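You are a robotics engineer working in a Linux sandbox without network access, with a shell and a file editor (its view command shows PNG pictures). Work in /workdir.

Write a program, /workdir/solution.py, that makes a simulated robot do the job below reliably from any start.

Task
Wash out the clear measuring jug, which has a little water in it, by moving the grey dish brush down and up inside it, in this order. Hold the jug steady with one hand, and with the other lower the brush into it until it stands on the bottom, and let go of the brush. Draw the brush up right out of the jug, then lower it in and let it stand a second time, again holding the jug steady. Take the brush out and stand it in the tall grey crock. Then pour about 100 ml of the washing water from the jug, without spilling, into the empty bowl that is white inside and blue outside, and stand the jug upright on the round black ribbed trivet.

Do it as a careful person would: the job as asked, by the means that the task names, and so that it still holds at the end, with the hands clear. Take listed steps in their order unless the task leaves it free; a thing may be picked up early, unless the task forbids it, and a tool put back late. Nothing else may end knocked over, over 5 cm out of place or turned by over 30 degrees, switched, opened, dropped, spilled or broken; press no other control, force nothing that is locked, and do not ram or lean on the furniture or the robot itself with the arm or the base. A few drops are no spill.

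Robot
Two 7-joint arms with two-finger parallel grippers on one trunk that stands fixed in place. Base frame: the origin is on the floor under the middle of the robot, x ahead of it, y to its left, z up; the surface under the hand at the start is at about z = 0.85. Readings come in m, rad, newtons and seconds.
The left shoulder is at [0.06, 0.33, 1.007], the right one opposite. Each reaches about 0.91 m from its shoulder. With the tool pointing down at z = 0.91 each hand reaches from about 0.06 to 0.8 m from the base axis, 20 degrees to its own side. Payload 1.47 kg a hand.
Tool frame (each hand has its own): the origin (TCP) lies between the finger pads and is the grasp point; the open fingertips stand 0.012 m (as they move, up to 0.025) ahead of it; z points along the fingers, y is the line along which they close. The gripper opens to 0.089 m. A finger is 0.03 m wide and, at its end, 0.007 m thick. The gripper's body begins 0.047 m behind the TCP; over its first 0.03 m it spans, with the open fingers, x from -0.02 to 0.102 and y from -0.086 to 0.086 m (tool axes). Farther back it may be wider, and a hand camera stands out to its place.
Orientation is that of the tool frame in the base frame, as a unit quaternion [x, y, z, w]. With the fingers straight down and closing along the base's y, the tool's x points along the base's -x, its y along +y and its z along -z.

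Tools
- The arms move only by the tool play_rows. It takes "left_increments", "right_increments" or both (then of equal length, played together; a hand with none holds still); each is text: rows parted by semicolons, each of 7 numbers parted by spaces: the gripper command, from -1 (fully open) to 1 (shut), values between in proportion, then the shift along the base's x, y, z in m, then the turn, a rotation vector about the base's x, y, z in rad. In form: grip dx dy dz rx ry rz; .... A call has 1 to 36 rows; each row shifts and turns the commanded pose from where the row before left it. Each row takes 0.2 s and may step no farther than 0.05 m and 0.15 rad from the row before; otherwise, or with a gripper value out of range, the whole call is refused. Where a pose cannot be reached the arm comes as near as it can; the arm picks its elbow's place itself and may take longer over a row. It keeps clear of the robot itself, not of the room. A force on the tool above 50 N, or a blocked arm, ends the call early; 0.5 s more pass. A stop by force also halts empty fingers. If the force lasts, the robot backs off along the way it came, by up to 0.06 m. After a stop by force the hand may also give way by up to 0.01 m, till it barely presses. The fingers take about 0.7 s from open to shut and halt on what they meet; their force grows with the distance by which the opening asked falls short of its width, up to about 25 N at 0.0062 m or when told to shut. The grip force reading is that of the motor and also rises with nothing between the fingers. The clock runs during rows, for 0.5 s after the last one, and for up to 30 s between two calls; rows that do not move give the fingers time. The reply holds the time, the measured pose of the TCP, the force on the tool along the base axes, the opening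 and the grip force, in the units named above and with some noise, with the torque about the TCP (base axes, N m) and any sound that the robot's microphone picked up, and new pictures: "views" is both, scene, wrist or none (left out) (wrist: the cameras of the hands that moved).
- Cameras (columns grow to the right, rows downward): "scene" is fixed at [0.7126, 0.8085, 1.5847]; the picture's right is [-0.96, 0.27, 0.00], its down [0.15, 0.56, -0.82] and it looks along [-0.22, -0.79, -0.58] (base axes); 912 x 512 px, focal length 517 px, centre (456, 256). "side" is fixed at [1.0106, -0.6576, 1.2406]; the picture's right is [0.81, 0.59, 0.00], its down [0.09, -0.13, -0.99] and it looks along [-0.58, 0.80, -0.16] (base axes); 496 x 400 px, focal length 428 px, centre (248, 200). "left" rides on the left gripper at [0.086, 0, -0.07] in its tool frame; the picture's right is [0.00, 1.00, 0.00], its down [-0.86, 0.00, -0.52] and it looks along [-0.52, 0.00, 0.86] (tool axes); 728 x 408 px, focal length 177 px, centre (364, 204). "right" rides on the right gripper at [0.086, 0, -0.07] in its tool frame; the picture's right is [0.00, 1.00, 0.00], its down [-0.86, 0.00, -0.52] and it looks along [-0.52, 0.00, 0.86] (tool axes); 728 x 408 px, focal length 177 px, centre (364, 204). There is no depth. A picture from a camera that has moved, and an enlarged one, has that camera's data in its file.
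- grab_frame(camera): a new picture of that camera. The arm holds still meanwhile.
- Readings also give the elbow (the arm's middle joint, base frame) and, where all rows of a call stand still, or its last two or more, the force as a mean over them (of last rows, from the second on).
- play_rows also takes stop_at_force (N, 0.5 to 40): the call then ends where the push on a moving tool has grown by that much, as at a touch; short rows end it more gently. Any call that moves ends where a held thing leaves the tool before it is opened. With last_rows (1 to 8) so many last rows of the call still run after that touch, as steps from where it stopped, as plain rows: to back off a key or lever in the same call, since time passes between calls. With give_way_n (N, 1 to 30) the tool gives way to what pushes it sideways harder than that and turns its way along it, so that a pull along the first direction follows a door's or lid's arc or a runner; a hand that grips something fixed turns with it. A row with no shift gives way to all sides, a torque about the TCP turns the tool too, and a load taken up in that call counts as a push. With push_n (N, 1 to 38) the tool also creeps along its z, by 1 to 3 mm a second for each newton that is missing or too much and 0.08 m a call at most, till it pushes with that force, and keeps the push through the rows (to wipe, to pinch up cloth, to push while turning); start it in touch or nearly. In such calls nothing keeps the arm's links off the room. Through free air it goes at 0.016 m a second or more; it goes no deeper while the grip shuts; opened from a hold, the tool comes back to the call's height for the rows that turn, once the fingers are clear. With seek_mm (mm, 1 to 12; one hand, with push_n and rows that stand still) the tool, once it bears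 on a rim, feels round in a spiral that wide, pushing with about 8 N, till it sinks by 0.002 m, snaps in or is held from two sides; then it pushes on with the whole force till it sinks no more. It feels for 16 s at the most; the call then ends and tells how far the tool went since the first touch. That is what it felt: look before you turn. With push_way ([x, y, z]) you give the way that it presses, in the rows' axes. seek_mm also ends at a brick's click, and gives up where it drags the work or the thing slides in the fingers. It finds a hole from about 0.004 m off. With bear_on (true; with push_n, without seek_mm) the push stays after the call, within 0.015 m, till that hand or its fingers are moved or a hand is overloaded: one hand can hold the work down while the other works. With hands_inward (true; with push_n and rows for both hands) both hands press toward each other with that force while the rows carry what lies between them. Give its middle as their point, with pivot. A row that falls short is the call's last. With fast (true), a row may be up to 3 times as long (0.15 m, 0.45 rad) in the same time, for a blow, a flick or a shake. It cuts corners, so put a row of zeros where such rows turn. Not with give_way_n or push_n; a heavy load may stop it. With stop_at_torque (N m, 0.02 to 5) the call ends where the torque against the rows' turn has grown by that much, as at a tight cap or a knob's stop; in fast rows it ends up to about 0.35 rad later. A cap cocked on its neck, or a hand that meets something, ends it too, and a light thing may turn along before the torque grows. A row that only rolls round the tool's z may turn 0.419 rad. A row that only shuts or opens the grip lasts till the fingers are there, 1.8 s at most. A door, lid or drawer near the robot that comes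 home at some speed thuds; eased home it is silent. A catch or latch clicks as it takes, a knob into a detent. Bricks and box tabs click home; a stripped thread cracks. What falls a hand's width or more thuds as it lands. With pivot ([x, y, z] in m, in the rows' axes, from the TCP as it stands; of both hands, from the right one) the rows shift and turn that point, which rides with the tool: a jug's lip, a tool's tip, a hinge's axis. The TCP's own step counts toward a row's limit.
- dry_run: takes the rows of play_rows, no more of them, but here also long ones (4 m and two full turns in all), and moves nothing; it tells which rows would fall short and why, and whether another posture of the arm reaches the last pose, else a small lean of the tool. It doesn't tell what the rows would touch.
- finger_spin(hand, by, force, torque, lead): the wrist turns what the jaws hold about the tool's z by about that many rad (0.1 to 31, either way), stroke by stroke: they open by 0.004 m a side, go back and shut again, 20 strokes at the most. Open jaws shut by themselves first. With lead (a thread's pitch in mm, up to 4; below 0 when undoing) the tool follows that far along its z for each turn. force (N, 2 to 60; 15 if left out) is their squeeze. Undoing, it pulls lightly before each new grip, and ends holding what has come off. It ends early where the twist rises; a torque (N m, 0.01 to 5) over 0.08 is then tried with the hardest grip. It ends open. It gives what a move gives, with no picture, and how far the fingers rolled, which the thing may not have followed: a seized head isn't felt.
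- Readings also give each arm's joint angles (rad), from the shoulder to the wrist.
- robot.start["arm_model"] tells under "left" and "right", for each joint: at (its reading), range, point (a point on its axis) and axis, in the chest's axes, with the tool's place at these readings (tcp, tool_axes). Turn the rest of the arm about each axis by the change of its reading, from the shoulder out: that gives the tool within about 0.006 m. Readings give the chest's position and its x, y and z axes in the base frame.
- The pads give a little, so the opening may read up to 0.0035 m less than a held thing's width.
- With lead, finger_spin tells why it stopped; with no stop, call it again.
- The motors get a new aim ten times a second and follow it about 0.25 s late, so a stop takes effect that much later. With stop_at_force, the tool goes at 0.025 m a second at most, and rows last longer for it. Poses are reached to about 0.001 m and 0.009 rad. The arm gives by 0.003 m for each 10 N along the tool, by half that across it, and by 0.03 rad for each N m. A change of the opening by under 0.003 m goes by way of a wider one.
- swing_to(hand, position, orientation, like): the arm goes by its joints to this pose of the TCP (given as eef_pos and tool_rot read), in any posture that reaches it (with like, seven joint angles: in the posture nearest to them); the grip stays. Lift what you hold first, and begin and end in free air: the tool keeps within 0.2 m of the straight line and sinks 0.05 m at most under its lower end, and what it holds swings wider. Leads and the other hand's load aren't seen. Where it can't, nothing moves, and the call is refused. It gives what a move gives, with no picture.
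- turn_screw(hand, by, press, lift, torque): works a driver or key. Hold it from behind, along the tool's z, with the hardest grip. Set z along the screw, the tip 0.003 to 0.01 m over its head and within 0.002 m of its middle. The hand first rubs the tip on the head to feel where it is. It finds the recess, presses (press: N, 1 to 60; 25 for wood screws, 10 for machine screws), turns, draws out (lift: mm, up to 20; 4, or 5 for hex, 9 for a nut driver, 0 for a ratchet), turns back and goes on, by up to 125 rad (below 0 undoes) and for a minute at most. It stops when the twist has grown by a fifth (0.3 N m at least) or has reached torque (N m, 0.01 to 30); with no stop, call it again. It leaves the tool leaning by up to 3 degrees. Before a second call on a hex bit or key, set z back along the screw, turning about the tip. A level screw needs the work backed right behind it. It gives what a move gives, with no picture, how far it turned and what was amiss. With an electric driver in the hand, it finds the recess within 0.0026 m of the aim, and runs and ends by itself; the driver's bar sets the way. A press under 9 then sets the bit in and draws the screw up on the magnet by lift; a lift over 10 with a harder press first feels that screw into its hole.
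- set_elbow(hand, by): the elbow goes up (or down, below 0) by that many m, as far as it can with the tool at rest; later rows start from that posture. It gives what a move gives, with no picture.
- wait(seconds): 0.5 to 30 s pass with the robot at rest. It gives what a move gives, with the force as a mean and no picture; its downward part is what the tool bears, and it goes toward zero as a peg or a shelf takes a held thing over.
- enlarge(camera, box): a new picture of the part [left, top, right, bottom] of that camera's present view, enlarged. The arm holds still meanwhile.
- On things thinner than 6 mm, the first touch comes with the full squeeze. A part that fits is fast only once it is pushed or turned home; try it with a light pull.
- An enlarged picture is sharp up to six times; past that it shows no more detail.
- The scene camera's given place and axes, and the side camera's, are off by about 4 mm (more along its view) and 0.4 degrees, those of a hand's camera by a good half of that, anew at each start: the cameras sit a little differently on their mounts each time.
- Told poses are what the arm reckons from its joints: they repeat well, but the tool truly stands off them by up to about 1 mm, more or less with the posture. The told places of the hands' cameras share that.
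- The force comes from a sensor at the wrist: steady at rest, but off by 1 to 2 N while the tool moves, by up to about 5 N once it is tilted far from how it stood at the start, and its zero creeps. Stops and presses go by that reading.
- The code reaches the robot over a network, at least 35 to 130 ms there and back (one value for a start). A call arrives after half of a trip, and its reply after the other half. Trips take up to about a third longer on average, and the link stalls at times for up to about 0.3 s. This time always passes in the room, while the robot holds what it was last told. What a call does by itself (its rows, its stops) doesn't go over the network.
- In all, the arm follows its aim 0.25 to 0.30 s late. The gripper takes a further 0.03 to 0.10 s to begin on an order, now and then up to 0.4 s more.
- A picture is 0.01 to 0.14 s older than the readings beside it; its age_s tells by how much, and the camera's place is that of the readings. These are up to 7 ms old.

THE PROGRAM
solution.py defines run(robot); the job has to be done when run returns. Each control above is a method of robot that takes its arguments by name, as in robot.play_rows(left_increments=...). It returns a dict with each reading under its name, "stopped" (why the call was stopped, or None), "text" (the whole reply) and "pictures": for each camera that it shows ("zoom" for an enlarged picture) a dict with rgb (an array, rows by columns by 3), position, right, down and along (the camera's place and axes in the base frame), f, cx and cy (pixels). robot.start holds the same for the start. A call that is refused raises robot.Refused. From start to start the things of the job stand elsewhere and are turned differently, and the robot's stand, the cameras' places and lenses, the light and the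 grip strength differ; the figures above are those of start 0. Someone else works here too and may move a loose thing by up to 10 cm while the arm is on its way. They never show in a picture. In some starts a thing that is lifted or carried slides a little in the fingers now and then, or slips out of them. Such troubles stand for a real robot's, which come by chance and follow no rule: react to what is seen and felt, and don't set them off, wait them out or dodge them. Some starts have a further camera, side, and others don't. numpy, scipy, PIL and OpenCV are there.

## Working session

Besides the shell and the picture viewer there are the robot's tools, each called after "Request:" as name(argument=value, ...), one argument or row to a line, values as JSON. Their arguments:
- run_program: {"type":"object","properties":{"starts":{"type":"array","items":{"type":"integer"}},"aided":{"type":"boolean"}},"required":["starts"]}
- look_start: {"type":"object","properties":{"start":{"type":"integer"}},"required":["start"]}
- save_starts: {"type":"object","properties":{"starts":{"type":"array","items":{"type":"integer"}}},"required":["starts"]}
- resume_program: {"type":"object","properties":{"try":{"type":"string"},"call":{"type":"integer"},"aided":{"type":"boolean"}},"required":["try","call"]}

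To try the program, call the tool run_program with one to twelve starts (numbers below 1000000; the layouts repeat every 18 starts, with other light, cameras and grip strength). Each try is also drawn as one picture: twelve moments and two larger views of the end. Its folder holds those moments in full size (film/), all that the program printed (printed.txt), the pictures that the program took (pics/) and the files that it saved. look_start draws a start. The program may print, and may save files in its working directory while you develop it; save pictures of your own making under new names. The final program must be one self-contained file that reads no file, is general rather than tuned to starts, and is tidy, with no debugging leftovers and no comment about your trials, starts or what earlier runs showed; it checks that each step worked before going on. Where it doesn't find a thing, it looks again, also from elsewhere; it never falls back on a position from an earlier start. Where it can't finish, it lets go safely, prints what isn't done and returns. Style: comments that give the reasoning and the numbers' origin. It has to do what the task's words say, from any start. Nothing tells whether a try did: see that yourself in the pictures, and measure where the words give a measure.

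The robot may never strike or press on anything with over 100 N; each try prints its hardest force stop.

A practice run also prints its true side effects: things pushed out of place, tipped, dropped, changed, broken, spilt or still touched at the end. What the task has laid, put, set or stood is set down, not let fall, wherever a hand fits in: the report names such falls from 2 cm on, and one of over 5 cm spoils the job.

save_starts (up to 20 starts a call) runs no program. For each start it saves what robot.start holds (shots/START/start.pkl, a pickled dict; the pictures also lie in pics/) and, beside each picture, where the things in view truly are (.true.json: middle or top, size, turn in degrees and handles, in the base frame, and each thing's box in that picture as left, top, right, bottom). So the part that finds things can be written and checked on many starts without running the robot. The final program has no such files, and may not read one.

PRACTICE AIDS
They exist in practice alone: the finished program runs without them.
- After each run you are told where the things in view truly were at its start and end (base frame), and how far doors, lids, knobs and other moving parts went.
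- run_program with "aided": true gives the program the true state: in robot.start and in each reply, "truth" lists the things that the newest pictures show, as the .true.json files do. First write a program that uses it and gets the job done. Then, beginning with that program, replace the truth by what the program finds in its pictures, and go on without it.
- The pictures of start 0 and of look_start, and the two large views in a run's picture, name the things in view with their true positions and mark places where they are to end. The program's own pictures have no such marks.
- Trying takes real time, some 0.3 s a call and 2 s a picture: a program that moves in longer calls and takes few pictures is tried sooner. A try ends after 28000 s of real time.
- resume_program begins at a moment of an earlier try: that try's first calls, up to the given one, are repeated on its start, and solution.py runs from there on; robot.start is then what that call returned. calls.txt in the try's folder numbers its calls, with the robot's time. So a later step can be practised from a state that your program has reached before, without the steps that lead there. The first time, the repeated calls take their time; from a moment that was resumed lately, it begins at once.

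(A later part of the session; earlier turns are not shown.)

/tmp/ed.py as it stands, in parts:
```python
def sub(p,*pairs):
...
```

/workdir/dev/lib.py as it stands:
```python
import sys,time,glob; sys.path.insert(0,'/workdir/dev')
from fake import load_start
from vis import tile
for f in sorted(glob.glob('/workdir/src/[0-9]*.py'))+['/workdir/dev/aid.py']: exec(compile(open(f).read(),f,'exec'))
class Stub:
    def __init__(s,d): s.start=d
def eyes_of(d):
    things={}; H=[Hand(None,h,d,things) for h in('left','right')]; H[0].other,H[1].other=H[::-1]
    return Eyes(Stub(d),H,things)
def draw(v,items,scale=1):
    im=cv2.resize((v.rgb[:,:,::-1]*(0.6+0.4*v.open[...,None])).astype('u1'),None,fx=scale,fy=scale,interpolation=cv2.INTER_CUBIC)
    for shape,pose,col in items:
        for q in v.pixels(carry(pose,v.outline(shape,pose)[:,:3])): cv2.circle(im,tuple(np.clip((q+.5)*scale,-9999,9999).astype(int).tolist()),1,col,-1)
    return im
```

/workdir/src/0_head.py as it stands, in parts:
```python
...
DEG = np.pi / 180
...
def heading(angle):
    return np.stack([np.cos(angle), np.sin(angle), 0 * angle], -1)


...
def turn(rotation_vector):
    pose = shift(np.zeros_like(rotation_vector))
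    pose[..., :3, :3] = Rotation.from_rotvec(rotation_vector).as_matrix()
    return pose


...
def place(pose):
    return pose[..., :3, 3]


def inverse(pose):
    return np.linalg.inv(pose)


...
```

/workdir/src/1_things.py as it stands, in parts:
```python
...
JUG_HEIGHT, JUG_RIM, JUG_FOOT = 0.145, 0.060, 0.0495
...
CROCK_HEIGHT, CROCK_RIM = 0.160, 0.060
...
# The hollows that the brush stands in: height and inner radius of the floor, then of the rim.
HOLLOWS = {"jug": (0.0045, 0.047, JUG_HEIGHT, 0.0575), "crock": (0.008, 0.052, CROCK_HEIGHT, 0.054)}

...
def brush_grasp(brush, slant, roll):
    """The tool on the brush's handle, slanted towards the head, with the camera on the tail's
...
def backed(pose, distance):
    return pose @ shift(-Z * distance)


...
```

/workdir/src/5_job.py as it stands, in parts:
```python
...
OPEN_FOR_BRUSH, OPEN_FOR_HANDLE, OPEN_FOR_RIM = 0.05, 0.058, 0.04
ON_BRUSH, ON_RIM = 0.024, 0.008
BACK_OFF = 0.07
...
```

```bash
cd /workdir; sed -n 1,420p src/5_job.py
```

```text
# ---------------------------------------------------------------------------------------------
# The job
# ---------------------------------------------------------------------------------------------

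WANTED = 100   # ml
WATER = 120    # ml, from its level in the jug; it only sets the tilts, the bowl is measured
PORTION = 50   # ml; 6 degrees of tilt, so even a tilt that is misjudged by as much is not too far
STEEPEST = 92 * DEG
# Openings that leave 0.012 to 0.018 m on each side of the part that is to be taken.
OPEN_FOR_BRUSH, OPEN_FOR_HANDLE, OPEN_FOR_RIM = 0.05, 0.058, 0.04
ON_BRUSH, ON_RIM = 0.024, 0.008
BACK_OFF = 0.07
TRIES = 5
# Where the hands look from after a step has failed: how far ahead, and how far to their side.
LOOKOUTS = ((0.25, 0.45), (0.3, 0.3), (0.42, 0.17), (0.52, 0.35))


def least_cost(plans):
    return plans[0].cost if plans else np.inf


class Job:
    """Each step starts from whatever state it finds, so that it can be taken up again."""

    def __init__(self, robot):
        self.things, self.origins = {}, {}
        readings = dict(robot.start)
        self.hands = left, right = [Hand(robot, name, readings, self.things)
                                    for name in ("left", "right")]
        left.other, right.other = right, left
        self.eyes = Eyes(robot, self.hands, self.things)
        self.jug_hand, self.brush_hand = self.hands
        self.steadied = False
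        self.brush_seen_in = None   # the hollow that the brush has just been seen to stand in
        self.poured = 0

    def survey(self):
        # The plainest things first: the place that one takes up is then ruled out for the next.
        self.eyes.survey([name for name in ("crock", "bowl", "trivet", "jug", "brush")
                          if name not in self.things])
        self.origins = dict(self.things)
        if self.things["trivet"][1, 3] < self.things["crock"][1, 3]:
            self.brush_hand, self.jug_hand = self.hands

    def has_moved(self, name, limit=0.012):
        before = self.things[name]
        self.eyes.locate(name)
        move, rotation = difference(before, self.things[name])
        return norm(move) > limit or norm(rotation) > 8 * DEG

    def has_slid(self, hand, shape, limit=0):
        """Look how the load sits in the hand; a turn by less than limit is put down to the eyes."""
        pose = self.eyes.load(hand.name, shape)
        if pose is None or norm(difference(self.things[hand.load], pose)[1]) < limit:
            return False
        self.things[hand.load], hand.hold = pose, inverse(hand.pose) @ pose
        return True

    def approach(self, hand, name, begin):
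        """Begin a way to a thing and look at it again from there, until it has stayed put.
        Returns the way, corrected by that last and closest look."""
        for _ in range(4):
            planned = self.things[name]
            way = begin()
            if not self.has_moved(name):
                way = self.things[name] @ inverse(planned) @ way
                hand.way_out = way[0]
                return way
        raise Trouble(f"the {name} does not stay in one place")

    def back_off(self, hand):
        goal, hand.way_out = hand.way_out, None
        if goal is not None:
            hand.move((goal, STEADY))

    def park(self, hand, reach=0.3, width=0.3):
        """Take an empty hand up and out to its own side, looking down."""
        spots = itertools.product((reach, reach + 0.08), (width, width + 0.1), (0.38, 0.46))
        ways = [[tool_pose([x, hand.side * y, TABLE + z], -Z, Y)] for x, y, z in spots]
        hand.begin(ways, 0.1 * np.arange(len(ways)), [hand.gap], ["side"])

    def rearrange(self, hand, name, grasps, changes, gap):
        """Take a thing wherever the hand gets at it, and set it down so that it is handier. The
        grasps, and the changes of its pose with their costs, are given in the thing's frame."""
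        def begin():
            ways, costs = [], []
            for grasp, (change, cost) in itertools.product(grasps, changes):
                old, new = self.things[name] @ grasp, self.things[name] @ change @ grasp
                ways.append([raised(old, BACK_OFF), old, raised(old, 0.045), raised(new, 0.045), new])
                costs.append(cost)
            return hand.begin(ways, costs, [gap] * 5, [name, "counter"], switch=1)

        way = self.approach(hand, name, begin)
        hand.set_gap(gap)
        hand.move((way[0], STEADY), (way[1], GENTLE))
        hand.take(name)
        hand.move((way[2], GENTLE), (way[3], STEADY), (raised(way[4], 0.01), GENTLE))
        hand.touch_down(0.01)
        hand.way_out = raised(hand.pose, BACK_OFF)
        hand.let_go(gap)
        self.back_off(hand)

    # ----- The jug held steady

    def open_for_jug(self, grasp):
        on_rim = norm((place(grasp) - place(self.things["jug"]))[:2]) < JUG_RIM + 0.01
        return OPEN_FOR_RIM if on_rim else OPEN_FOR_HANDLE

    def way_to_jug(self, grasp):
        pose = self.things["jug"] @ grasp
        return [backed(pose, BACK_OFF), pose]

    def close_in_on_jug(self, begin):
        hand = self.jug_hand
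        way = self.approach(hand, "jug", begin)
        hand.set_gap(self.open_for_jug(way[1]))
        hand.move((way[0], STEADY), (way[1], GENTLE))
        return way

    def steady_jug(self):
        """Hold the jug where it stands, in a way that leaves room for the brush: by the handle,
        or by the rim if the handle points away or to the side that the brush comes from."""
        hand, other = self.jug_hand, self.brush_hand
        grasps, costs = zip(*(
            [(handle_grasp(pitch * DEG, side), 0.3 * (side < 0))
             for pitch in (20, 35, 50, 70) for side in (1, -1)]
            + [(rim_grasp(where * DEG, lean * DEG, side), 1)
               for where in (-135, -110, -85, -60, 60, 85, 110, 135)
               for lean in (-45, 45) for side in (1, -1)]))

        def dipping(plan):
            twin = copy(other)
            twin.other = hand.after(plan, self.open_for_jug(plan.way[-1]) - 0.035)
            return least_cost(twin.plans(*self.ways_into("jug", twin)))

        def begin():
            # The hand with the brush waits 0.25 m to its own side of the jug.
            lack = 0.25 - other.side * (other.pose[1, 3] - self.things["jug"][1, 3])
            if lack > 0.03:
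                ways = [[shift([x, other.side * lack, z]) @ other.pose]
                        for z in (0, 0.07, 0.14) for x in (0, -0.05, 0.05)]
                other.begin(ways, 0.1 * np.arange(len(ways)), [other.gap], ["side"])
            ways = [self.way_to_jug(grasp) for grasp in grasps]
            return hand.begin(ways, costs, [OPEN_FOR_RIM] * 2, ["jug"], sequel=dipping)

        self.eyes.locate("jug")
        self.close_in_on_jug(begin)
        hand.grip("jug")
        self.steadied = True

    def free_jug(self):
        self.steadied = False
        self.jug_hand.let_go(self.open_for_jug(self.jug_hand.pose))
        self.back_off(self.jug_hand)

    # ----- The brush

    def find_brush(self):
        """Tells which hollow the brush stands in; None if it lies on the counter."""
        head = carry(self.things["brush"], HEAD_MIDDLE[None])[0]
        for hollow in HOLLOWS:
            if norm((head - place(self.things[hollow]))[:2]) < JUG_RIM:
                pose = self.eyes.standing_brush(hollow)
                if pose is not None:
                    self.things["brush"] = pose
                    return hollow
        self.eyes.locate("brush")
        return None

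    def take_brush(self):
        hand = self.brush_hand
        if hand.load:
            return
        hollow, self.brush_seen_in = self.brush_seen_in or self.find_brush(), None
        hand.set_gap(OPEN_FOR_BRUSH)
        way = self.reach_standing_brush(hollow) if hollow else self.reach_lying_brush()
        hand.move((way[1], STEADY), (way[2], GENTLE))
        hand.take("brush")
        hand.way_out = way[-1]
        hand.move((way[3], GENTLE), *((pose, STEADY) for pose in way[4:]))
        hand.way_out = None

    def reach_lying_brush(self):
        hand = self.brush_hand
        # At 10 degrees the pads' edges lie along the rising handle, which gives the best hold.
        slants = np.array([10, 20, 0, 30])

        def options(brush):
            roll = np.arctan2(-brush[2, 1], brush[2, 2])
            grasps = [brush_grasp(brush, slant * DEG, roll) for slant in slants]
            ways = [[raised(grasp, z) for z in (0.1, 0.03, 0, 0.02, 0.12)] for grasp in grasps]
            return (ways, abs(slants - 12) / 15, [OPEN_FOR_BRUSH] * 3 + [ON_BRUSH] * 2,
                    ["brush", "counter"], 2)

        def cost_after(change):
            twin = copy(hand)
            twin.things = {**self.things, "brush": self.things["brush"] @ change}
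            return least_cost(twin.plans(*options(twin.things["brush"])))

        def begin():
            tail = carry(self.things["brush"], BRUSH_HOLE[None])[0]
            if hand.side * (tail[1] - hand.other.pose[1, 3]) < 0.3 and not self.steadied:
                self.park(hand.other, width=0.35 - hand.side * tail[1])
            return hand.begin(*options(self.things["brush"]))

        try:
            return self.approach(hand, "brush", begin)
        except NoWay:
            # Its tail is too close to something for the hand's camera: draw it out of there.
            grasps = [tool_pose(X * x + Z * 0.029, -Z, Y * side)
                      for x in (-0.06, -0.02, 0.02) for side in (1, -1)]
            changes = [shift([x, y, 0]) for x, y in ((0.05, 0), (0.08, 0), (0.03, 0.06), (0.03, -0.06))]
            self.rearrange(hand, "brush", grasps, [(change, min(cost_after(change), 9) + 0.3 * k)
                                                   for k, change in enumerate(changes)], OPEN_FOR_BRUSH)
            return self.approach(hand, "brush", begin)

    def hanging(self, hollow, back, height, beside):
        """The brush upright with its lowest point at that height, and its back to that side. In
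        the jug it gives way by up to 0.016 m to the knuckles of a hand that pinches the rim."""
        foot = place(self.things[hollow])[:2]
        away = foot - place(backed(beside.pose, 0.04))[:2]
        foot = foot + unit(away) * np.clip(0.095 - norm(away), 0, 0.016)
        return standing(foot, back, TABLE + height + 0.026) @ HANGING

    def reach_standing_brush(self, hollow):
        hand, (floor, _, top, _) = self.brush_hand, HOLLOWS[hollow]
        for _ in range(3):
            brush, before = self.things["brush"], hand.pose
            # Where its back faces once the brush has been set upright by the shortest turn.
            frame = (brush @ inverse(HANGING))[:3, :3]
            back = np.arctan2(frame[1, 0] - frame[0, 1], frame[0, 0] + frame[1, 1])
            out = [raised(brush, 0.012), self.hanging(hollow, back, floor + 0.05, hand.other),
                   self.hanging(hollow, back, top + 0.06, hand.other)]
            ways, costs = [], []
            # The oval handle rolls in the fingers unless they close along one of its axes.
            for slant, roll, skew in itertools.product((10, 20, 30, 40), (-90, 0, 90, 180),
                                                       (-20, 0, 20)):
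                grasp = brush_grasp(brush, slant * DEG, (roll + skew) * DEG)
                ways.append([backed(grasp, BACK_OFF), backed(grasp, 0.035), grasp,
                             *(pose @ inverse(brush) @ grasp for pose in out)])
                costs.append(abs(slant - 20) / 60 + abs(skew) / 25 + abs(roll) / 180)
            way = hand.begin(ways, costs, [OPEN_FOR_BRUSH] * 3 + [ON_BRUSH] * 3,
                             ["brush", hollow, "counter"], switch=2)
            if norm(place(hand.pose) - place(before)) < 0.05:
                break
            if self.find_brush() != hollow:
                raise Trouble(f"the brush is not in the {hollow}")
        hand.way_out = way[0]
        return way

    def ways_into(self, hollow, hand):
        """The brush over the hollow, down inside, leaning against the rim, and the hand back off.
        With its bristles down (roll 180) the brush does not roll when it is let go."""
        floor, _, top, _ = HOLLOWS[hollow]
        ways, costs = [], []
        for roll, side in itertools.product((180, 150, 210, 90, 270), range(0, 360, 15)):
            rest = standing(place(self.things[hollow]), side * DEG) @ leaning_brush(hollow, roll * DEG)
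            poses = [self.hanging(hollow, (side + roll) * DEG, z, hand.other)
                     for z in (top + 0.06, floor + 0.05)]
            way = [pose @ inverse(hand.hold) for pose in (*poses, raised(rest, 0.01), rest)]
            ways.append(way + [backed(way[-1], BACK_OFF)])
            # From the crock it must not lean over the jug, which is lifted next.
            room = norm((place(way[-1]) - place(self.things["jug"]))[:2])
            costs.append(abs(roll - 180) / 40 + (hollow == "crock") * 20 * max(0.22 - room, 0))
        return ways, costs, [ON_BRUSH] * 4 + [OPEN_FOR_BRUSH], [hollow, "counter"], 3

    def bring_brush_over(self, hollow):
        return self.brush_hand.begin(*self.ways_into(hollow, self.brush_hand))

    def stand_brush(self, hollow):
        hand = self.brush_hand
        self.bring_brush_over(hollow)
        if hollow == "crock" and self.has_moved("crock"):
            self.bring_brush_over(hollow)
        self.has_slid(hand, brush_outline)
        way = self.bring_brush_over(hollow)
        hand.way_out = way[0]
        hand.move((way[1], STEADY))
        if hollow == "crock" and self.has_moved("crock"):
            raise Trouble("the crock is not round the brush")
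        hand.move((way[2], GENTLE))
        if not hand.touch_down(0.035):
            raise Trouble(f"the brush did not meet the bottom of the {hollow}")
        hand.way_out = backed(hand.pose, BACK_OFF)
        hand.let_go(OPEN_FOR_BRUSH)
        self.back_off(hand)
        hand.call("wait", seconds=1)
        if self.find_brush() != hollow:
            raise Trouble(f"the brush does not stand in the {hollow}")
        self.brush_seen_in = hollow

    def wash(self):
        self.take_brush()
        if not self.steadied:
            self.steady_jug()
        self.stand_brush("jug")

    def put_brush_away(self):
        self.take_brush()
        if self.steadied:
            self.free_jug()
            self.park(self.jug_hand)
        self.eyes.locate("crock")
        self.stand_brush("crock")

    # ----- Pouring

    def ways_onto_trivet(self, grasp, short):
        """The trivet may be at the end of the arm's reach, which is less higher up: the jug comes
        down from the shoulder's side, and may stand that much short of the middle."""
        middle = place(self.things["trivet"])
        inward = heading(bearing(self.jug_hand.arm.shoulder - middle))
        ends = [standing(middle + short * inward, yaw, TABLE + TRIVET_HEIGHT) @ grasp
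                for yaw in np.arange(0, 360, 15) * DEG]
        return [[shift(0.035 * inward) @ raised(end, 0.09), raised(end, 0.02), end] for end in ends]

    def pouring_ways(self, grasp):
        """For each side of the bowl: over it, tilted, upright again, and on to the trivet with
        the wrist as near to the shoulder as it can be."""
        ends = np.array(self.ways_onto_trivet(grasp, 0.01))
        last = ends[norm(place(backed(ends[:, -1], 0.27)) - self.jug_hand.arm.shoulder).argmin()]
        return [[pouring(self.things["bowl"], side, tilt * DEG) @ grasp
                 for tilt in (0, 30, 60, 86, 60, 30, 0)] + list(last)
                for side in np.arange(0, 360, 20) * DEG]

    def take_jug(self):
        """Held by the handle, the jug's weight twists it between the pads with 0.27 N m, more
        than a weak grip may bear. Pinched by the wall beside the handle, it twists half as much
        even when it is tilted, so that grasp comes first."""
        hand = self.jug_hand
        grasps = [(rim_grasp(sign * 45 * DEG, sign * lean * DEG, side), abs(lean - 45) / 90)
                  for sign in (1, -1) for lean in (45, 20, -25) for side in (1, -1)]

        def begin(limit):
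            ways, costs = [], []
            for grasp, cost in grasps:
                first = self.way_to_jug(grasp)
                ways += [[*first, raised(first[1], 0.1), *way] for way in self.pouring_ways(grasp)]
                costs += [cost] * (len(ways) - len(costs))
            return hand.begin(ways, costs, [OPEN_FOR_RIM] * 2 + [ON_RIM] * 11,
                              ["jug", "bowl", "trivet", "counter"], switch=1,
                              sequel=lambda plan: 0 if plan.cost < limit else np.inf)

        self.eyes.locate("jug")
        try:
            # A plan that costs over 2 has next to no reserve of reach or of room.
            way = self.close_in_on_jug(lambda: begin(2))
        except NoWay:
            self.turn_jug()
            # The handle gives 0.09 m more reach.
            grasps.append((handle_grasp(25 * DEG), 3))
            way = self.close_in_on_jug(lambda: begin(np.inf))
        hand.take("jug")
        hand.move((way[2], GENTLE))
        hand.way_out = None

    def turn_jug(self):
        """Turn the jug on the spot, its handle as far towards the shoulder as can be done."""
        hand = self.jug_hand
        best = bearing(carry(inverse(self.things["jug"]), hand.arm.shoulder[None])[0])
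        grasps = [rim_grasp(where * DEG, lean * DEG, side) for where in (-130, -90, -50, 50, 90, 130)
                  for lean in (-25, 0, 25) for side in (1, -1)]
        changes = [(turn(Z * angle), 1.5 * max(abs(wrap(angle - best)), 45 * DEG))
                   for angle in np.array([-120, -90, -60, -30, 30, 60, 90, 120]) * DEG]
        self.rearrange(hand, "jug", grasps, changes, OPEN_FOR_RIM)

    def pour(self):
        """Pour in portions. After each the jug goes back to 60 degrees, short of the 68 at which
        the water reaches the lip, and the bowl is measured once its ripples have died down."""
        hand = self.jug_hand
        if not hand.load:
            self.park(self.brush_hand)
            self.take_jug()
        for _ in range(3):
            ways = self.pouring_ways(inverse(hand.hold))
            hand.begin(ways, [0] * len(ways), [hand.gap] * 10, ["bowl", "trivet", "counter"])
            if not self.has_moved("bowl"):
                break
        self.has_slid(hand, drained_jug_outline if self.poured else jug_outline)
        side = bearing(self.things["jug"][:3, 0])

        def tilted(angle):
            return pouring(self.things["bowl"], side, angle) @ inverse(hand.hold)

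        hand.way_out = tilted(0)
        hand.move((tilted(30 * DEG), STEADY), (tilted(60 * DEG), STEADY))
        extra = 0   # how much more tilt than expected the last portion took
        for _ in range(7):
            if self.has_slid(hand, drained_jug_outline, 6 * DEG):
                extra = 0
            if self.has_moved("bowl", 0.025):
                raise Trouble("the bowl is not under the jug")
            aim = min(self.poured + PORTION, WANTED)
            tilt = min(tilt_that_leaves(WATER - aim) + extra, STEEPEST)
            hand.move((tilted(66 * DEG), GENTLE), (tilted(tilt), POURING))
            hand.call("wait", seconds=3)
            hand.move((tilted(60 * DEG), STEADY))
            hand.call("wait", seconds=2)
            seen = self.eyes.water_in_bowl()
            self.poured = aim if seen is None else max(seen, self.poured)
            if self.poured > 0.94 * WANTED or tilt == STEEPEST:
                break
            extra = tilt - tilt_that_leaves(WATER - self.poured)
        hand.move((tilted(30 * DEG), STEADY), (tilted(0), STEADY))
        hand.way_out = None

    def put_jug_away(self):
        hand = self.jug_hand

        def begin():
            # The ribs reach 0.03 m further than the jug's foot.
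            ways, costs = zip(*((way + [backed(way[-1], BACK_OFF)], 60 * short)
                                for short in (0, 0.01, 0.025)
                                for way in self.ways_onto_trivet(inverse(hand.hold), short)))
            return hand.begin(ways, costs, [hand.gap] * 4, ["trivet", "counter"], switch=2)

        if not hand.load:
            if self.eyes.jug_on_trivet():
                return
            self.take_jug()
```

```bash
cd /workdir; sed -n 421,900p src/5_job.py
```

```text
        begin()
        self.has_slid(hand, drained_jug_outline)
        way = self.approach(hand, "trivet", begin)
        hand.move((way[1], STEADY))
        if not hand.touch_down(0.032) or self.has_moved("trivet"):
            raise Trouble("the trivet is not under the jug")
        hand.way_out = backed(hand.pose, BACK_OFF)
        self.free_jug()
        self.park(hand)
        if not self.eyes.jug_on_trivet():
            raise Trouble("the jug is not seen on the trivet")

    # ----- When a step has not worked

    def recover(self, attempt):
        """Get clear of the things, and take the empty hands to where they see them anew."""
        self.brush_seen_in = None
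        if attempt > 1:
            self.steadied = False
        for hand in (self.brush_hand, self.jug_hand):
            if hand is self.jug_hand and self.steadied:
                continue
            with suppress(Trouble):
                if not hand.load:
                    hand.set_gap(min(hand.gap + 0.03, OPEN_FOR_HANDLE))
                self.back_off(hand)
            with suppress(Trouble):
                if not hand.load:
                    self.park(hand, *LOOKOUTS[attempt % len(LOOKOUTS)])

    def give_up(self):
        """Set down what the hands hold, if possible where it was first found, and withdraw."""
        self.recover(TRIES)
        for hand in (hand for hand in self.hands if hand.load):
            with suppress(Trouble):
                ends = [self.origins[hand.load] @ turn(Z * yaw) @ inverse(hand.hold)
                        for yaw in np.arange(0, 360, 30) * DEG]
                way = hand.begin([[raised(end, 0.12), raised(end, 0.015)] for end in ends],
                                 [0] * len(ends), [hand.gap] * 2, ["counter"])
                hand.move((way[1], STEADY))
            with suppress(Trouble):
                hand.touch_down(hand.pose[2, 3] - TABLE)
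            with suppress(Trouble):
                hand.way_out = backed(hand.pose, BACK_OFF)
                hand.let_go(OPEN_FOR_RIM)
        self.recover(TRIES)


def run(robot):
    job = Job(robot)
    steps = [(job.survey, "find the things"),
             (job.wash, "stand the brush in the jug"),
             (job.wash, "stand the brush in the jug a second time"),
             (job.put_brush_away, "stand the brush in the crock"),
             (job.pour, "pour 100 ml into the bowl"),
             (job.put_jug_away, "stand the jug on the trivet")]
    for k, (step, aim) in enumerate(steps):
        for attempt in range(TRIES):
            try:
                if attempt:
                    job.recover(attempt)
                step()
                break
            except Trouble as trouble:
                print(f"Trying to {aim}: {trouble}.")
        else:
            job.give_up()
            print("Not done: " + "; ".join(aim for _, aim in steps[k:]) + ".")
            return
    verdict = "Done" if abs(job.poured - WANTED) < 0.2 * WANTED else "Done but for the amount"
    print(f"{verdict}: the bowl holds about {job.poured:.0f} ml.")
```

```bash
cd /workdir; sed -n 300,345p src/4_eyes.py; cat dev/ed.py dev/mk.sh dev/log.py dev/p1.py dev/pw.py; ls runs
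```

```text
            part = field[reach - high:high - reach, reach - wide:wide - reach]
            vote = cv2.matchTemplate(part, kernel / len(pattern), cv2.TM_CCORR)
            votes[k] += cv2.dilate(vote, spread) + 0.1 * vote
    best, grid, poses = votes.max(0), grid[reach:-reach, reach:-reach], []
    for _ in range(count):
        row, column = np.unravel_index(best.argmax(), best.shape)
        poses.append(standing(grid[row, column], yaws[votes[:, row, column].argmax()]))
        best[norm(grid - grid[row, column]) < 0.04] = -np.inf
    return poses


class Guess:
    """A thing's pose with the doubt about it: three shifts along, and three turns about, the
    axes of pivot, which is a pose in the thing's frame."""

    def __init__(self, pose, doubt, pivot=np.eye(4)):
        self.pose, self.doubt, self.pivot = pose, np.array(doubt, float), pivot

    def poses(self, draws):
        change = draws * self.doubt
        return (self.pose @ self.pivot @ shift(change[..., :3]) @ turn(change[..., 3:])
                @ inverse(self.pivot))

    def fit(self, views, shape, finest=0.0004):
        """The pose in which the outline matches the pictures best. Random poses are drawn ever
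        closer round the best ones, on edges that are blurred ever less."""
        random, free = np.random.default_rng(0), np.count_nonzero(self.doubt)
        mean, scatter = np.zeros(6), np.diag(np.sign(self.doubt))
        for blur in np.geomspace(0.6 * max(self.doubt[:3]), finest, 8 + free):
            draws = random.multivariate_normal(mean, scatter, 50 * free)
            draws[0] = mean
            poses = self.poses(draws)
            scores = sum(view.match(shape, poses, blur).mean(1) for view in views)
            # What the pictures leave open stays where it was expected.
            order = np.argsort(0.003 * norm(draws) ** 2 - scores)
            best = draws[order[:len(order) // 8]]
            mean, scatter = best.mean(0), 0.8 * np.cov(best.T) + 0.25 * scatter
        return poses[order[0]]

    def sighting(self, view, shape):
        """The same for one picture alone, allowing for the error of its camera."""
        doubt = np.hypot(self.doubt, np.repeat([view.error(place(self.pose)), 0], 3))
        pose = Guess(self.pose, doubt, self.pivot).fit([view], shape)
        return Sighting(view, pose, view.match(shape, pose[None], 0.0004)[0],
                        max(view.sight(shape, pose), IN_SIGHT))

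def sub(p,*pairs):
    p='/workdir/'+p; s=open(p).read()
    for a,b in zip(pairs[::2],pairs[1::2]):
        if isinstance(a,tuple):
            i=s.index(a[0]); j=s.index(a[1],i) if a[1] else len(s); s=s[:i]+b+s[j:]
        else:
            assert s.count(a)==1,(s.count(a),a); s=s.replace(a,b)
    open(p,'w').write(s)
#!/bin/sh
cd /workdir; cat src/[0-9]*.py dev/log.py > solution.py


# ---- dev wrapper: records every vision call and every robot call
import pickle, time, traceback
_run = run; REC = []; LOGF = open('log.txt', 'w'); _depth = [0]
class Proxy:
    def __init__(s, r): s.r = r; s.start = r.start; s.Refused = r.Refused; s.pics = []; s.o = r.start; s.truth = {t['name']: t for t in r.start.get('truth', [])[::-1]}
    def __getattr__(s, k):
        def f(**kw):
            where = '>'.join(x.name for x in traceback.extract_stack()[-9:-1] if x.name not in ('call', 'play', 'g', 'run', '<lambda>', '<listcomp>', 'main', '<module>', '_run', '_run_code', '_run_module_as_main', 'begin', 'approach'))
            if k == 'swing_to': print('   swing', np.round(s.o[kw['hand'] + '_joint angles'], 2).tolist(), np.round(kw['like'], 2).tolist(), file=LOGF)
            o = getattr(s.r, k)(**kw)
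            if 'left_joint angles' in o: s.o = o
            if k == 'swing_to': print('   off', np.round(np.array(o[kw['hand'] + '_joint angles']) - kw['like'], 2).tolist(), file=LOGF)
            if k in ('grab_frame', 'enlarge'):
                p = dict(list(o['pictures'].values())[0]); p['rgb'] = cv2.imencode('.png', p['rgb'], [cv2.IMWRITE_PNG_COMPRESSION, 1])[1]; s.pics.append((kw['camera'], p))
                s.truth.update({t['name']: t for t in o.get('truth', [])[::-1]})
            else:
                print(o['clock'], k, where, 'gaps', o['left_finger_gap'], o['right_finger_gap'], 'F', o['left_wrist_force'], o['right_wrist_force'], o['stopped'] or '', o.get('heard') or '', file=LOGF, flush=True)
            return o
        return f
def _wrap(name):
    fn = getattr(Eyes, name)
    def g(s, *a):
        if _depth[0]: return fn(s, *a)
        _depth[0] = 1; s.robot.pics = []; H = s.hands['left']; t = time.process_time()
        r = dict(name=name, args=[x.__name__ if callable(x) else vars(x) if isinstance(x, Guess) else x for x in a], things=dict(s.things), mounts=dict(s.mounts), state={k: v for k, v in vars(s).items() if isinstance(v, (bool, int, float, np.ndarray))},
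                 readings={k: v for k, v in H.readings.items() if k not in ('pictures', 'text')}, loads={k: (h.load, h.hold) for k, h in s.hands.items()}, where=[x.name for x in traceback.extract_stack()[-6:-1]], out='trouble')
        try: r['out'] = fn(s, *a); return r['out']
        finally:
            _depth[0] = 0; r.update(pics=s.robot.pics, truth=list(s.robot.truth.values()), after=dict(s.things), cpu=time.process_time() - t); REC.append(r)
            print('   look', len(REC) - 1, name, r['args'][:1], [c for c, _ in r['pics']], '%.1fs' % r['cpu'], r['out'] if np.ndim(r['out']) == 0 else 'pose', file=LOGF, flush=True)
    setattr(Eyes, name, g)
for _n in ('survey', 'locate', 'load', 'standing_brush', 'water_in_bowl', 'jug_on_trivet'): _wrap(_n)
def run(robot):
    t = time.time()
    try: _run(Proxy(robot))
    finally:
        pickle.dump(dict(plain={k: {**p, 'rgb': p['rgb']} for k, p in robot.start['pictures'].items()}, rec=REC), open('rec.pkl', 'wb')); print('real %.0f s, cpu %.0f s' % (time.time() - t, time.process_time()))
# offline check of the planning: fake robot, true places.  p1.py A B [jitter]
import lib, traceback
from lib import *
from fake import Fake
class FakeEyes(Eyes):
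    def survey(s,names):
        for n in names: s.things[n]=s.robot.T[n]
    def seen(s,tag,shape,pose):
        target=carry(pose,shape(Z)[:,:3]).mean(0); v=[s.view(c,p,target).sight(shape,pose) for c,p in s.plain.items()]
        f=[x.name for x in traceback.extract_stack() if x.name not in('seen','locate','has_moved','approach','load','check_load','standing_brush','find_brush','close_in_on_jug')][-1]
        if max(v)<float(os.environ.get('SEE',0.45)): LOG.append(f'<{tag}@{f[:7]} '+','.join('%d'%(x*10) for x in v)+'>')
    def locate(s,n): s.seen(n,LOOKS[n].shape,s.things[n])
    def load(s,side,shape): h=s.hands[side]; s.seen('load',shape,h.pose@h.hold); return h.pose@h.hold
    def standing_brush(s,h): s.seen('in'+h,brush_outline if h=='jug' else tail_outline,s.things['brush']); return s.things['brush']
    def water_in_bowl(s):
        c=[]; P=s.things['bowl']; wall=circle(.051,.026,90)
        for cam,p in s.plain.items():
            v=s.view(cam,p,place(P)+Z*.06); rays=carry(inverse(P),v.eye[None])-wall; at=wall+rays*(BOWL_HEIGHT-wall[:,2:])/rays[:,2:]
            c.append(int(((norm(at[:,:2])<BOWL_RIM-.008)&v.shown(carry(P,wall))).sum()*(v.sight(bowl_outline,P)>IN_SIGHT)))
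        if sum(c)<45: LOG.append(f'<water {c}>')
        return 100
    def jug_on_trivet(s): s.seen('ontrivet',drained_jug_outline,s.things['jug']); return True
lib.Eyes=FakeEyes
def td(s,depth): s.move((raised(s.pose,-depth+(0.025 if s.load=='brush' else 0.012)),CREEPING)); return True
Hand.touch_down=td
import os, collections
WHY=os.environ.get('WHY')
def why(s,ways,costs,gaps,near,switch=99,**kw):
    loads=[s.load if k<=switch else None if s.load else near[0] for k in range(len(gaps))]
    C=collections.Counter()
    for wi,w in enumerate(ways):
        hold=s.hold if s.load or switch>50 else inverse(w[switch])@s.things[near[0]]
        path=[(0,w[0])]+[(k,p) for k in range(1,len(w)) for p in between(w[k-1],w[k],.03,.12)]; bad=None
        for k,p in path:
            if s.tool_spare(p,gaps[k],loads[k],hold,near)<=0:
                b=np.c_[tool_balls(p,gaps[k],loads[k],hold)]; tch=np.r_[IS_FINGER,np.ones(len(b)-len(IS_FINGER),bool)]
                g={n:(np.where(tch,9,v-b[:,3]) if n in near else v-b[:,3]-.012) for n,v in s.clearances(b[:,:3],loads[k],near).items()}
                n=min(g,key=lambda n:g[n].min()); bad=(k,n,int(g[n].argmin())); break
        if not bad:
            q,u=s.arm.solve(s.guesses(60),w[0]); q=q[u]; bad='ok' if len(q) else 'noik'
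            for k,p in path:
                if not len(q): break
                ch=s.arm.step(q,p)[0]; r,e=s.arm.step(q+ch,p); q=q+ch+r
                ok=np.array([s.arm_spare(q,loads[k],hold)>0,s.arm.slack(q)>.04,e<.03,norm(ch)<.6])
                if not ok.all(0).any():
                    j=int(ok[:,0].argmin()); bad=(k,['arm','slack','err','sing'][j])
                    if j==0:
                        g={n:(v-LINK_BALLS[5:,4]-.022) for n,v in s.clearances(s.arm.link_balls(q[0])[0][5:],loads[k],()).items()}; n=min(g,key=lambda n:g[n].min()); bad+=(n,int(g[n].argmin())+5) if g[n].min()<0 else('self',)
                    if j==1: bad+=(int(np.minimum(q[0]-s.arm.low,s.arm.high-q[0]).argmin())+1,)
                q=q[ok.all(0)]
        C[(wi//18,bad) if len(ways)>200 else bad]+=1
    if len(ways)>200:
        for g in range(len(ways)//18): print(g,[(k[1],v) for k,v in C.most_common() if k[0]==g][:7])
    else: print(C.most_common(24))
bg=Hand.begin; pl=Hand.plans; LOG=[]; ALL=[]
def plans(s,*a,**k): r=pl(s,*a,**k); ALL.extend(r); return r
def begin(s,ways,*a,**k):
    t=time.process_time(); f=[x.name for x in traceback.extract_stack() if x.name not in('begin','<lambda>','approach','close_in_on_jug')][-1]; LOG.append(f[:8]+':'); ALL.clear(); t0=s.robot.t
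    try: w=bg(s,ways,*a,**k)
    except Trouble:
        if WHY: why(s,ways,*a,**k)
        raise
    if WHY==f: why(s,ways,*a,**k)
    i=[k for k,x in enumerate(ways) if np.allclose(x,w)][0]; c=[p.cost for p in ALL if len(p.way)>=len(w) and np.allclose(p.way[-len(w):],w)][-1]
    LOG[-1]+=f"{i//18 if f=='take_jug' else i//24 if 'bring' in f else i}/{c:.1f}"+(f"({time.process_time()-t:.0f}s)" if time.process_time()-t>2.5 else '')+(f"[{s.robot.t-t0:.0f}]" if s.robot.t-t0>8 else '')
    if c<2 and f not in('steady_jug','take_jug','rearrange') and '[' not in LOG[-1]: LOG.pop()
    return w
Hand.begin=begin; Hand.plans=plans
jit=float(sys.argv[3]) if len(sys.argv)>3 else 0
for n in range(int(sys.argv[1]),int(sys.argv[2])):
    d=load_start(n%36); f=Fake(vars(lib),d); T=true_poses(d['truth']); rng=np.random.default_rng(n); LOG.clear(); t=time.process_time()
    for k in('crock','bowl','trivet'): T[k]=standing(place(T[k]))
    def foot(k,p): return np.c_[carry(p,LOAD_BALLS['brush'][:,:3]*[1,1,0]),LOAD_BALLS['brush'][:,3]] if k=='brush' else np.array([[*carry(p,X[None]*o)[0],r] for o,r,h in COLUMNS[k]])
    if jit:
      for k in T:
        for _ in range(50):
            p=shift(heading(np.array(rng.uniform(0,7)))*rng.uniform(0,jit))@T[k]@turn(Z*rng.uniform(-4,4)*(k in('jug','brush'))); a=foot(k,p)
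            if a[:,0].min()>0.2 and all((distances(a[:,:3],foot(m,T[m])[:,:3])-a[:,3:]-foot(m,T[m])[:,3]).min()>0.035 for m in T if m!=k): T[k]=p; break
    if WHY: print({k:np.round(place(p)[:2],2).tolist() for k,p in T.items()})
    f.T=T; f.closed=lambda h: .0245 if h=='right' else .008 if f.gap[h]<.01 or abs(f.gap[h]-.04)<.003 else .022
    try: run(f); r='ok'
    except Trouble as e: r='FAIL '+str(e)
    print(n,'yaw %.0f %.0f'%(bearing(T['jug'][:3,0])/DEG,bearing(T['brush'][:3,0])/DEG),r,'t=%.0f cpu=%.0f'%(f.t,time.process_time()-t),*LOG,flush=True)
# pw.py RUN LOOK 'job.step(...)' : replay the planner (fake robot) from the state after a recorded look, with reasons
import sys,os; A=sys.argv[1:]; sys.argv=['x','0','0']
exec(open('/workdir/dev/p1.py').read())
D=pickle.load(open(glob.glob(f'/workdir/runs/*{A[0]}')[-1]+'/rec.pkl','rb')); r=D['rec'][int(A[1])]
d=dict(r['readings'],pictures=D['plain']); f=Fake(vars(lib),d); f.gap={h:d[h+'_finger_gap'] for h in f.gap}; job=Job(f); job.things.update(r['after']); f.T=dict(r['after'])
if r['name']=='standing_brush': job.things['brush']=r['out']
for h in job.hands: h.load,h.hold=r['loads'][h.name]; h.command=1-2*h.gap/FULL_GAP
try: exec(A[2])
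except Trouble as t: print('TROUBLE',t)
print(*LOG)
002_start8
003_start8
004_start9
005_start8
005_start9
006_start9
008_start16
008_start3
009_start16
009_start34
010_start16
010_start34
011_start22
011_start32
012_start38
012_start42
012_start43
012_start48
012_start50
012_start53
```

```bash
cd /workdir/dev; export OMP_NUM_THREADS=1; python3 - <<'E'
from ed import sub
sub('src/1_things.py','''HOLLOWS = {"jug": (0.0045, 0.047, JUG_HEIGHT, 0.0575), "crock": (0.008, 0.052, CROCK_HEIGHT, 0.054)}''',
'''HOLLOWS = {"jug": (0.0045, 0.049, JUG_HEIGHT, 0.0585),
           "crock": (0.008, 0.052, CROCK_HEIGHT, 0.054)}''')
sub('src/5_job.py',
'''            for slant, roll, skew in itertools.product((10, 20, 30, 40), (-90, 0, 90, 180),
                                                       (-20, 0, 20)):
                grasp = brush_grasp(brush, slant * DEG, (roll + skew) * DEG)
                ways.append([backed(grasp, BACK_OFF), backed(grasp, 0.035), grasp,
                             *(pose @ inverse(brush) @ grasp for pose in out)])
                costs.append(abs(slant - 20) / 60 + abs(skew) / 25 + abs(roll) / 180)
''','''            for slant, roll, skew, short in itertools.product(
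                    (0, 10, 20, 30, 40), (-90, 0, 90, 180), (-20, 0, 20), (0, 0.02)):
                grasp = brush_grasp(brush, slant * DEG, (roll + skew) * DEG)
                ways.append([backed(grasp, BACK_OFF - short), backed(grasp, 0.035), grasp,
                             *(pose @ inverse(brush) @ grasp for pose in out)])
                costs.append(abs(slant - 20) / 60 + abs(skew) / 25 + abs(roll) / 180 + 15 * short)
''',
'''            ways.append(way + [backed(way[-1], BACK_OFF)])
''','''            # The last pose is only a reserve of reach: when it is let go the brush settles by up
            # to 4 degrees, and the hand has to get at it again.
            reserve = turn(heading((side + 90) * DEG) * 4 * DEG) @ way[-1]
            reserve[:3, 3] = place(way[-1])
            ways.append(way + [backed(way[-1], BACK_OFF), backed(reserve, BACK_OFF + 0.01)])
''',
'''[ON_BRUSH] * 4 + [OPEN_FOR_BRUSH], [hollow''','''[ON_BRUSH] * 4 + [OPEN_FOR_BRUSH] * 2, [hollow''')
E
(python3 p1.py 0 9 > /tmp/a.txt 2>&1 &  python3 p1.py 9 18 > /tmp/b.txt 2>&1; wait); cat /tmp/a.txt /tmp/b.txt | grep -v ^Done | cut -c1-260
```

```text
0 yaw 22 95 ok t=118 cpu=6 steady_j:32/1.7 bring_br:2/2.6 bring_br:2/2.2 bring_br:2/2.2 bring_br:2/2.2 take_jug:9/0.9
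1 yaw 82 -96 ok t=122 cpu=7 reach_ly:1/2.5 steady_j:0/0.4 steady_j:2/1.7 take_jug:2/0.8
2 yaw 179 -111 ok t=135 cpu=7 reach_ly: rearrang:9/1.8 steady_j:0/0.0 steady_j:7/1.2 take_jug:8/1.0
3 yaw 89 -77 ok t=121 cpu=6 steady_j:0/0.2 steady_j:2/1.6 take_jug:2/0.9
4 yaw -165 155 ok t=117 cpu=7 steady_j:7/1.4 take_jug:6/1.0
5 yaw 90 -65 ok t=123 cpu=6 steady_j:0/0.4 steady_j:2/1.7 take_jug:9/0.9
6 yaw -8 82 ok t=122 cpu=6 steady_j:36/1.7 bring_br:2/2.5 bring_br:2/2.1 bring_br:2/2.1 bring_br:2/2.1 take_jug:9/1.7 put_jug_:11/2.3
7 yaw -44 92 ok t=123 cpu=7 steady_j:38/1.8(3s) bring_br:2/2.5 bring_br:2/2.1 reach_st:54/3.0 bring_br:2/2.2 bring_br:2/2.2 reach_st:54/2.7 take_jug:9/1.0
8 yaw 173 -94 ok t=119 cpu=7 steady_j:0/0.3 steady_j:7/1.3 take_jug:6/1.0
9 yaw 101 -78 ok t=121 cpu=7 steady_j:0/0.2 steady_j:2/1.6 take_jug:2/0.8
10 yaw 174 112 ok t=115 cpu=6 steady_j:7/1.2 take_jug:8/0.9
11 yaw -146 -177 ok t=125 cpu=6 steady_j:7/1.2 take_jug:2/1.4
12 yaw -15 -80 ok t=134 cpu=7 steady_j:0/0.3 steady_j:36/1.7 bring_br:2/2.5 bring_br:2/2.2 bring_br:2/2.2 bring_br:2/2.2 take_jug: rearrang:159/1.9 take_jug:5/2.4 put_jug_:29/2.2
13 yaw 90 3 ok t=125 cpu=7 steady_j:6/0.8 steady_j:2/1.6 take_jug:0/1.1
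14 yaw -114 118 ok t=121 cpu=7 steady_j:18/1.6 bring_br:2/2.5 bring_br:2/2.2 reach_st:80/2.5 bring_br:2/2.3 bring_br:2/2.3 reach_st:80/2.1 take_jug:6/1.1
15 yaw 88 -59 ok t=120 cpu=7 steady_j:3/0.5 steady_j:2/1.7 take_jug:2/0.9
16 yaw 2 78 ok t=127 cpu=5 steady_j:28/1.8 bring_br:2/2.5 bring_br:2/2.1 bring_br:2/2.2 bring_br:2/2.2 take_jug:5/1.9
17 yaw -22 -85 ok t=133 cpu=8 steady_j:0/0.2 steady_j:36/1.7 bring_br:2/2.4 bring_br:2/2.2 bring_br:2/2.2 bring_br:2/2.2 take_jug: rearrang:263/2.1 take_jug:1/1.0
```

```bash
cd /workdir; sh dev/mk.sh
```

```text
(no output)
```

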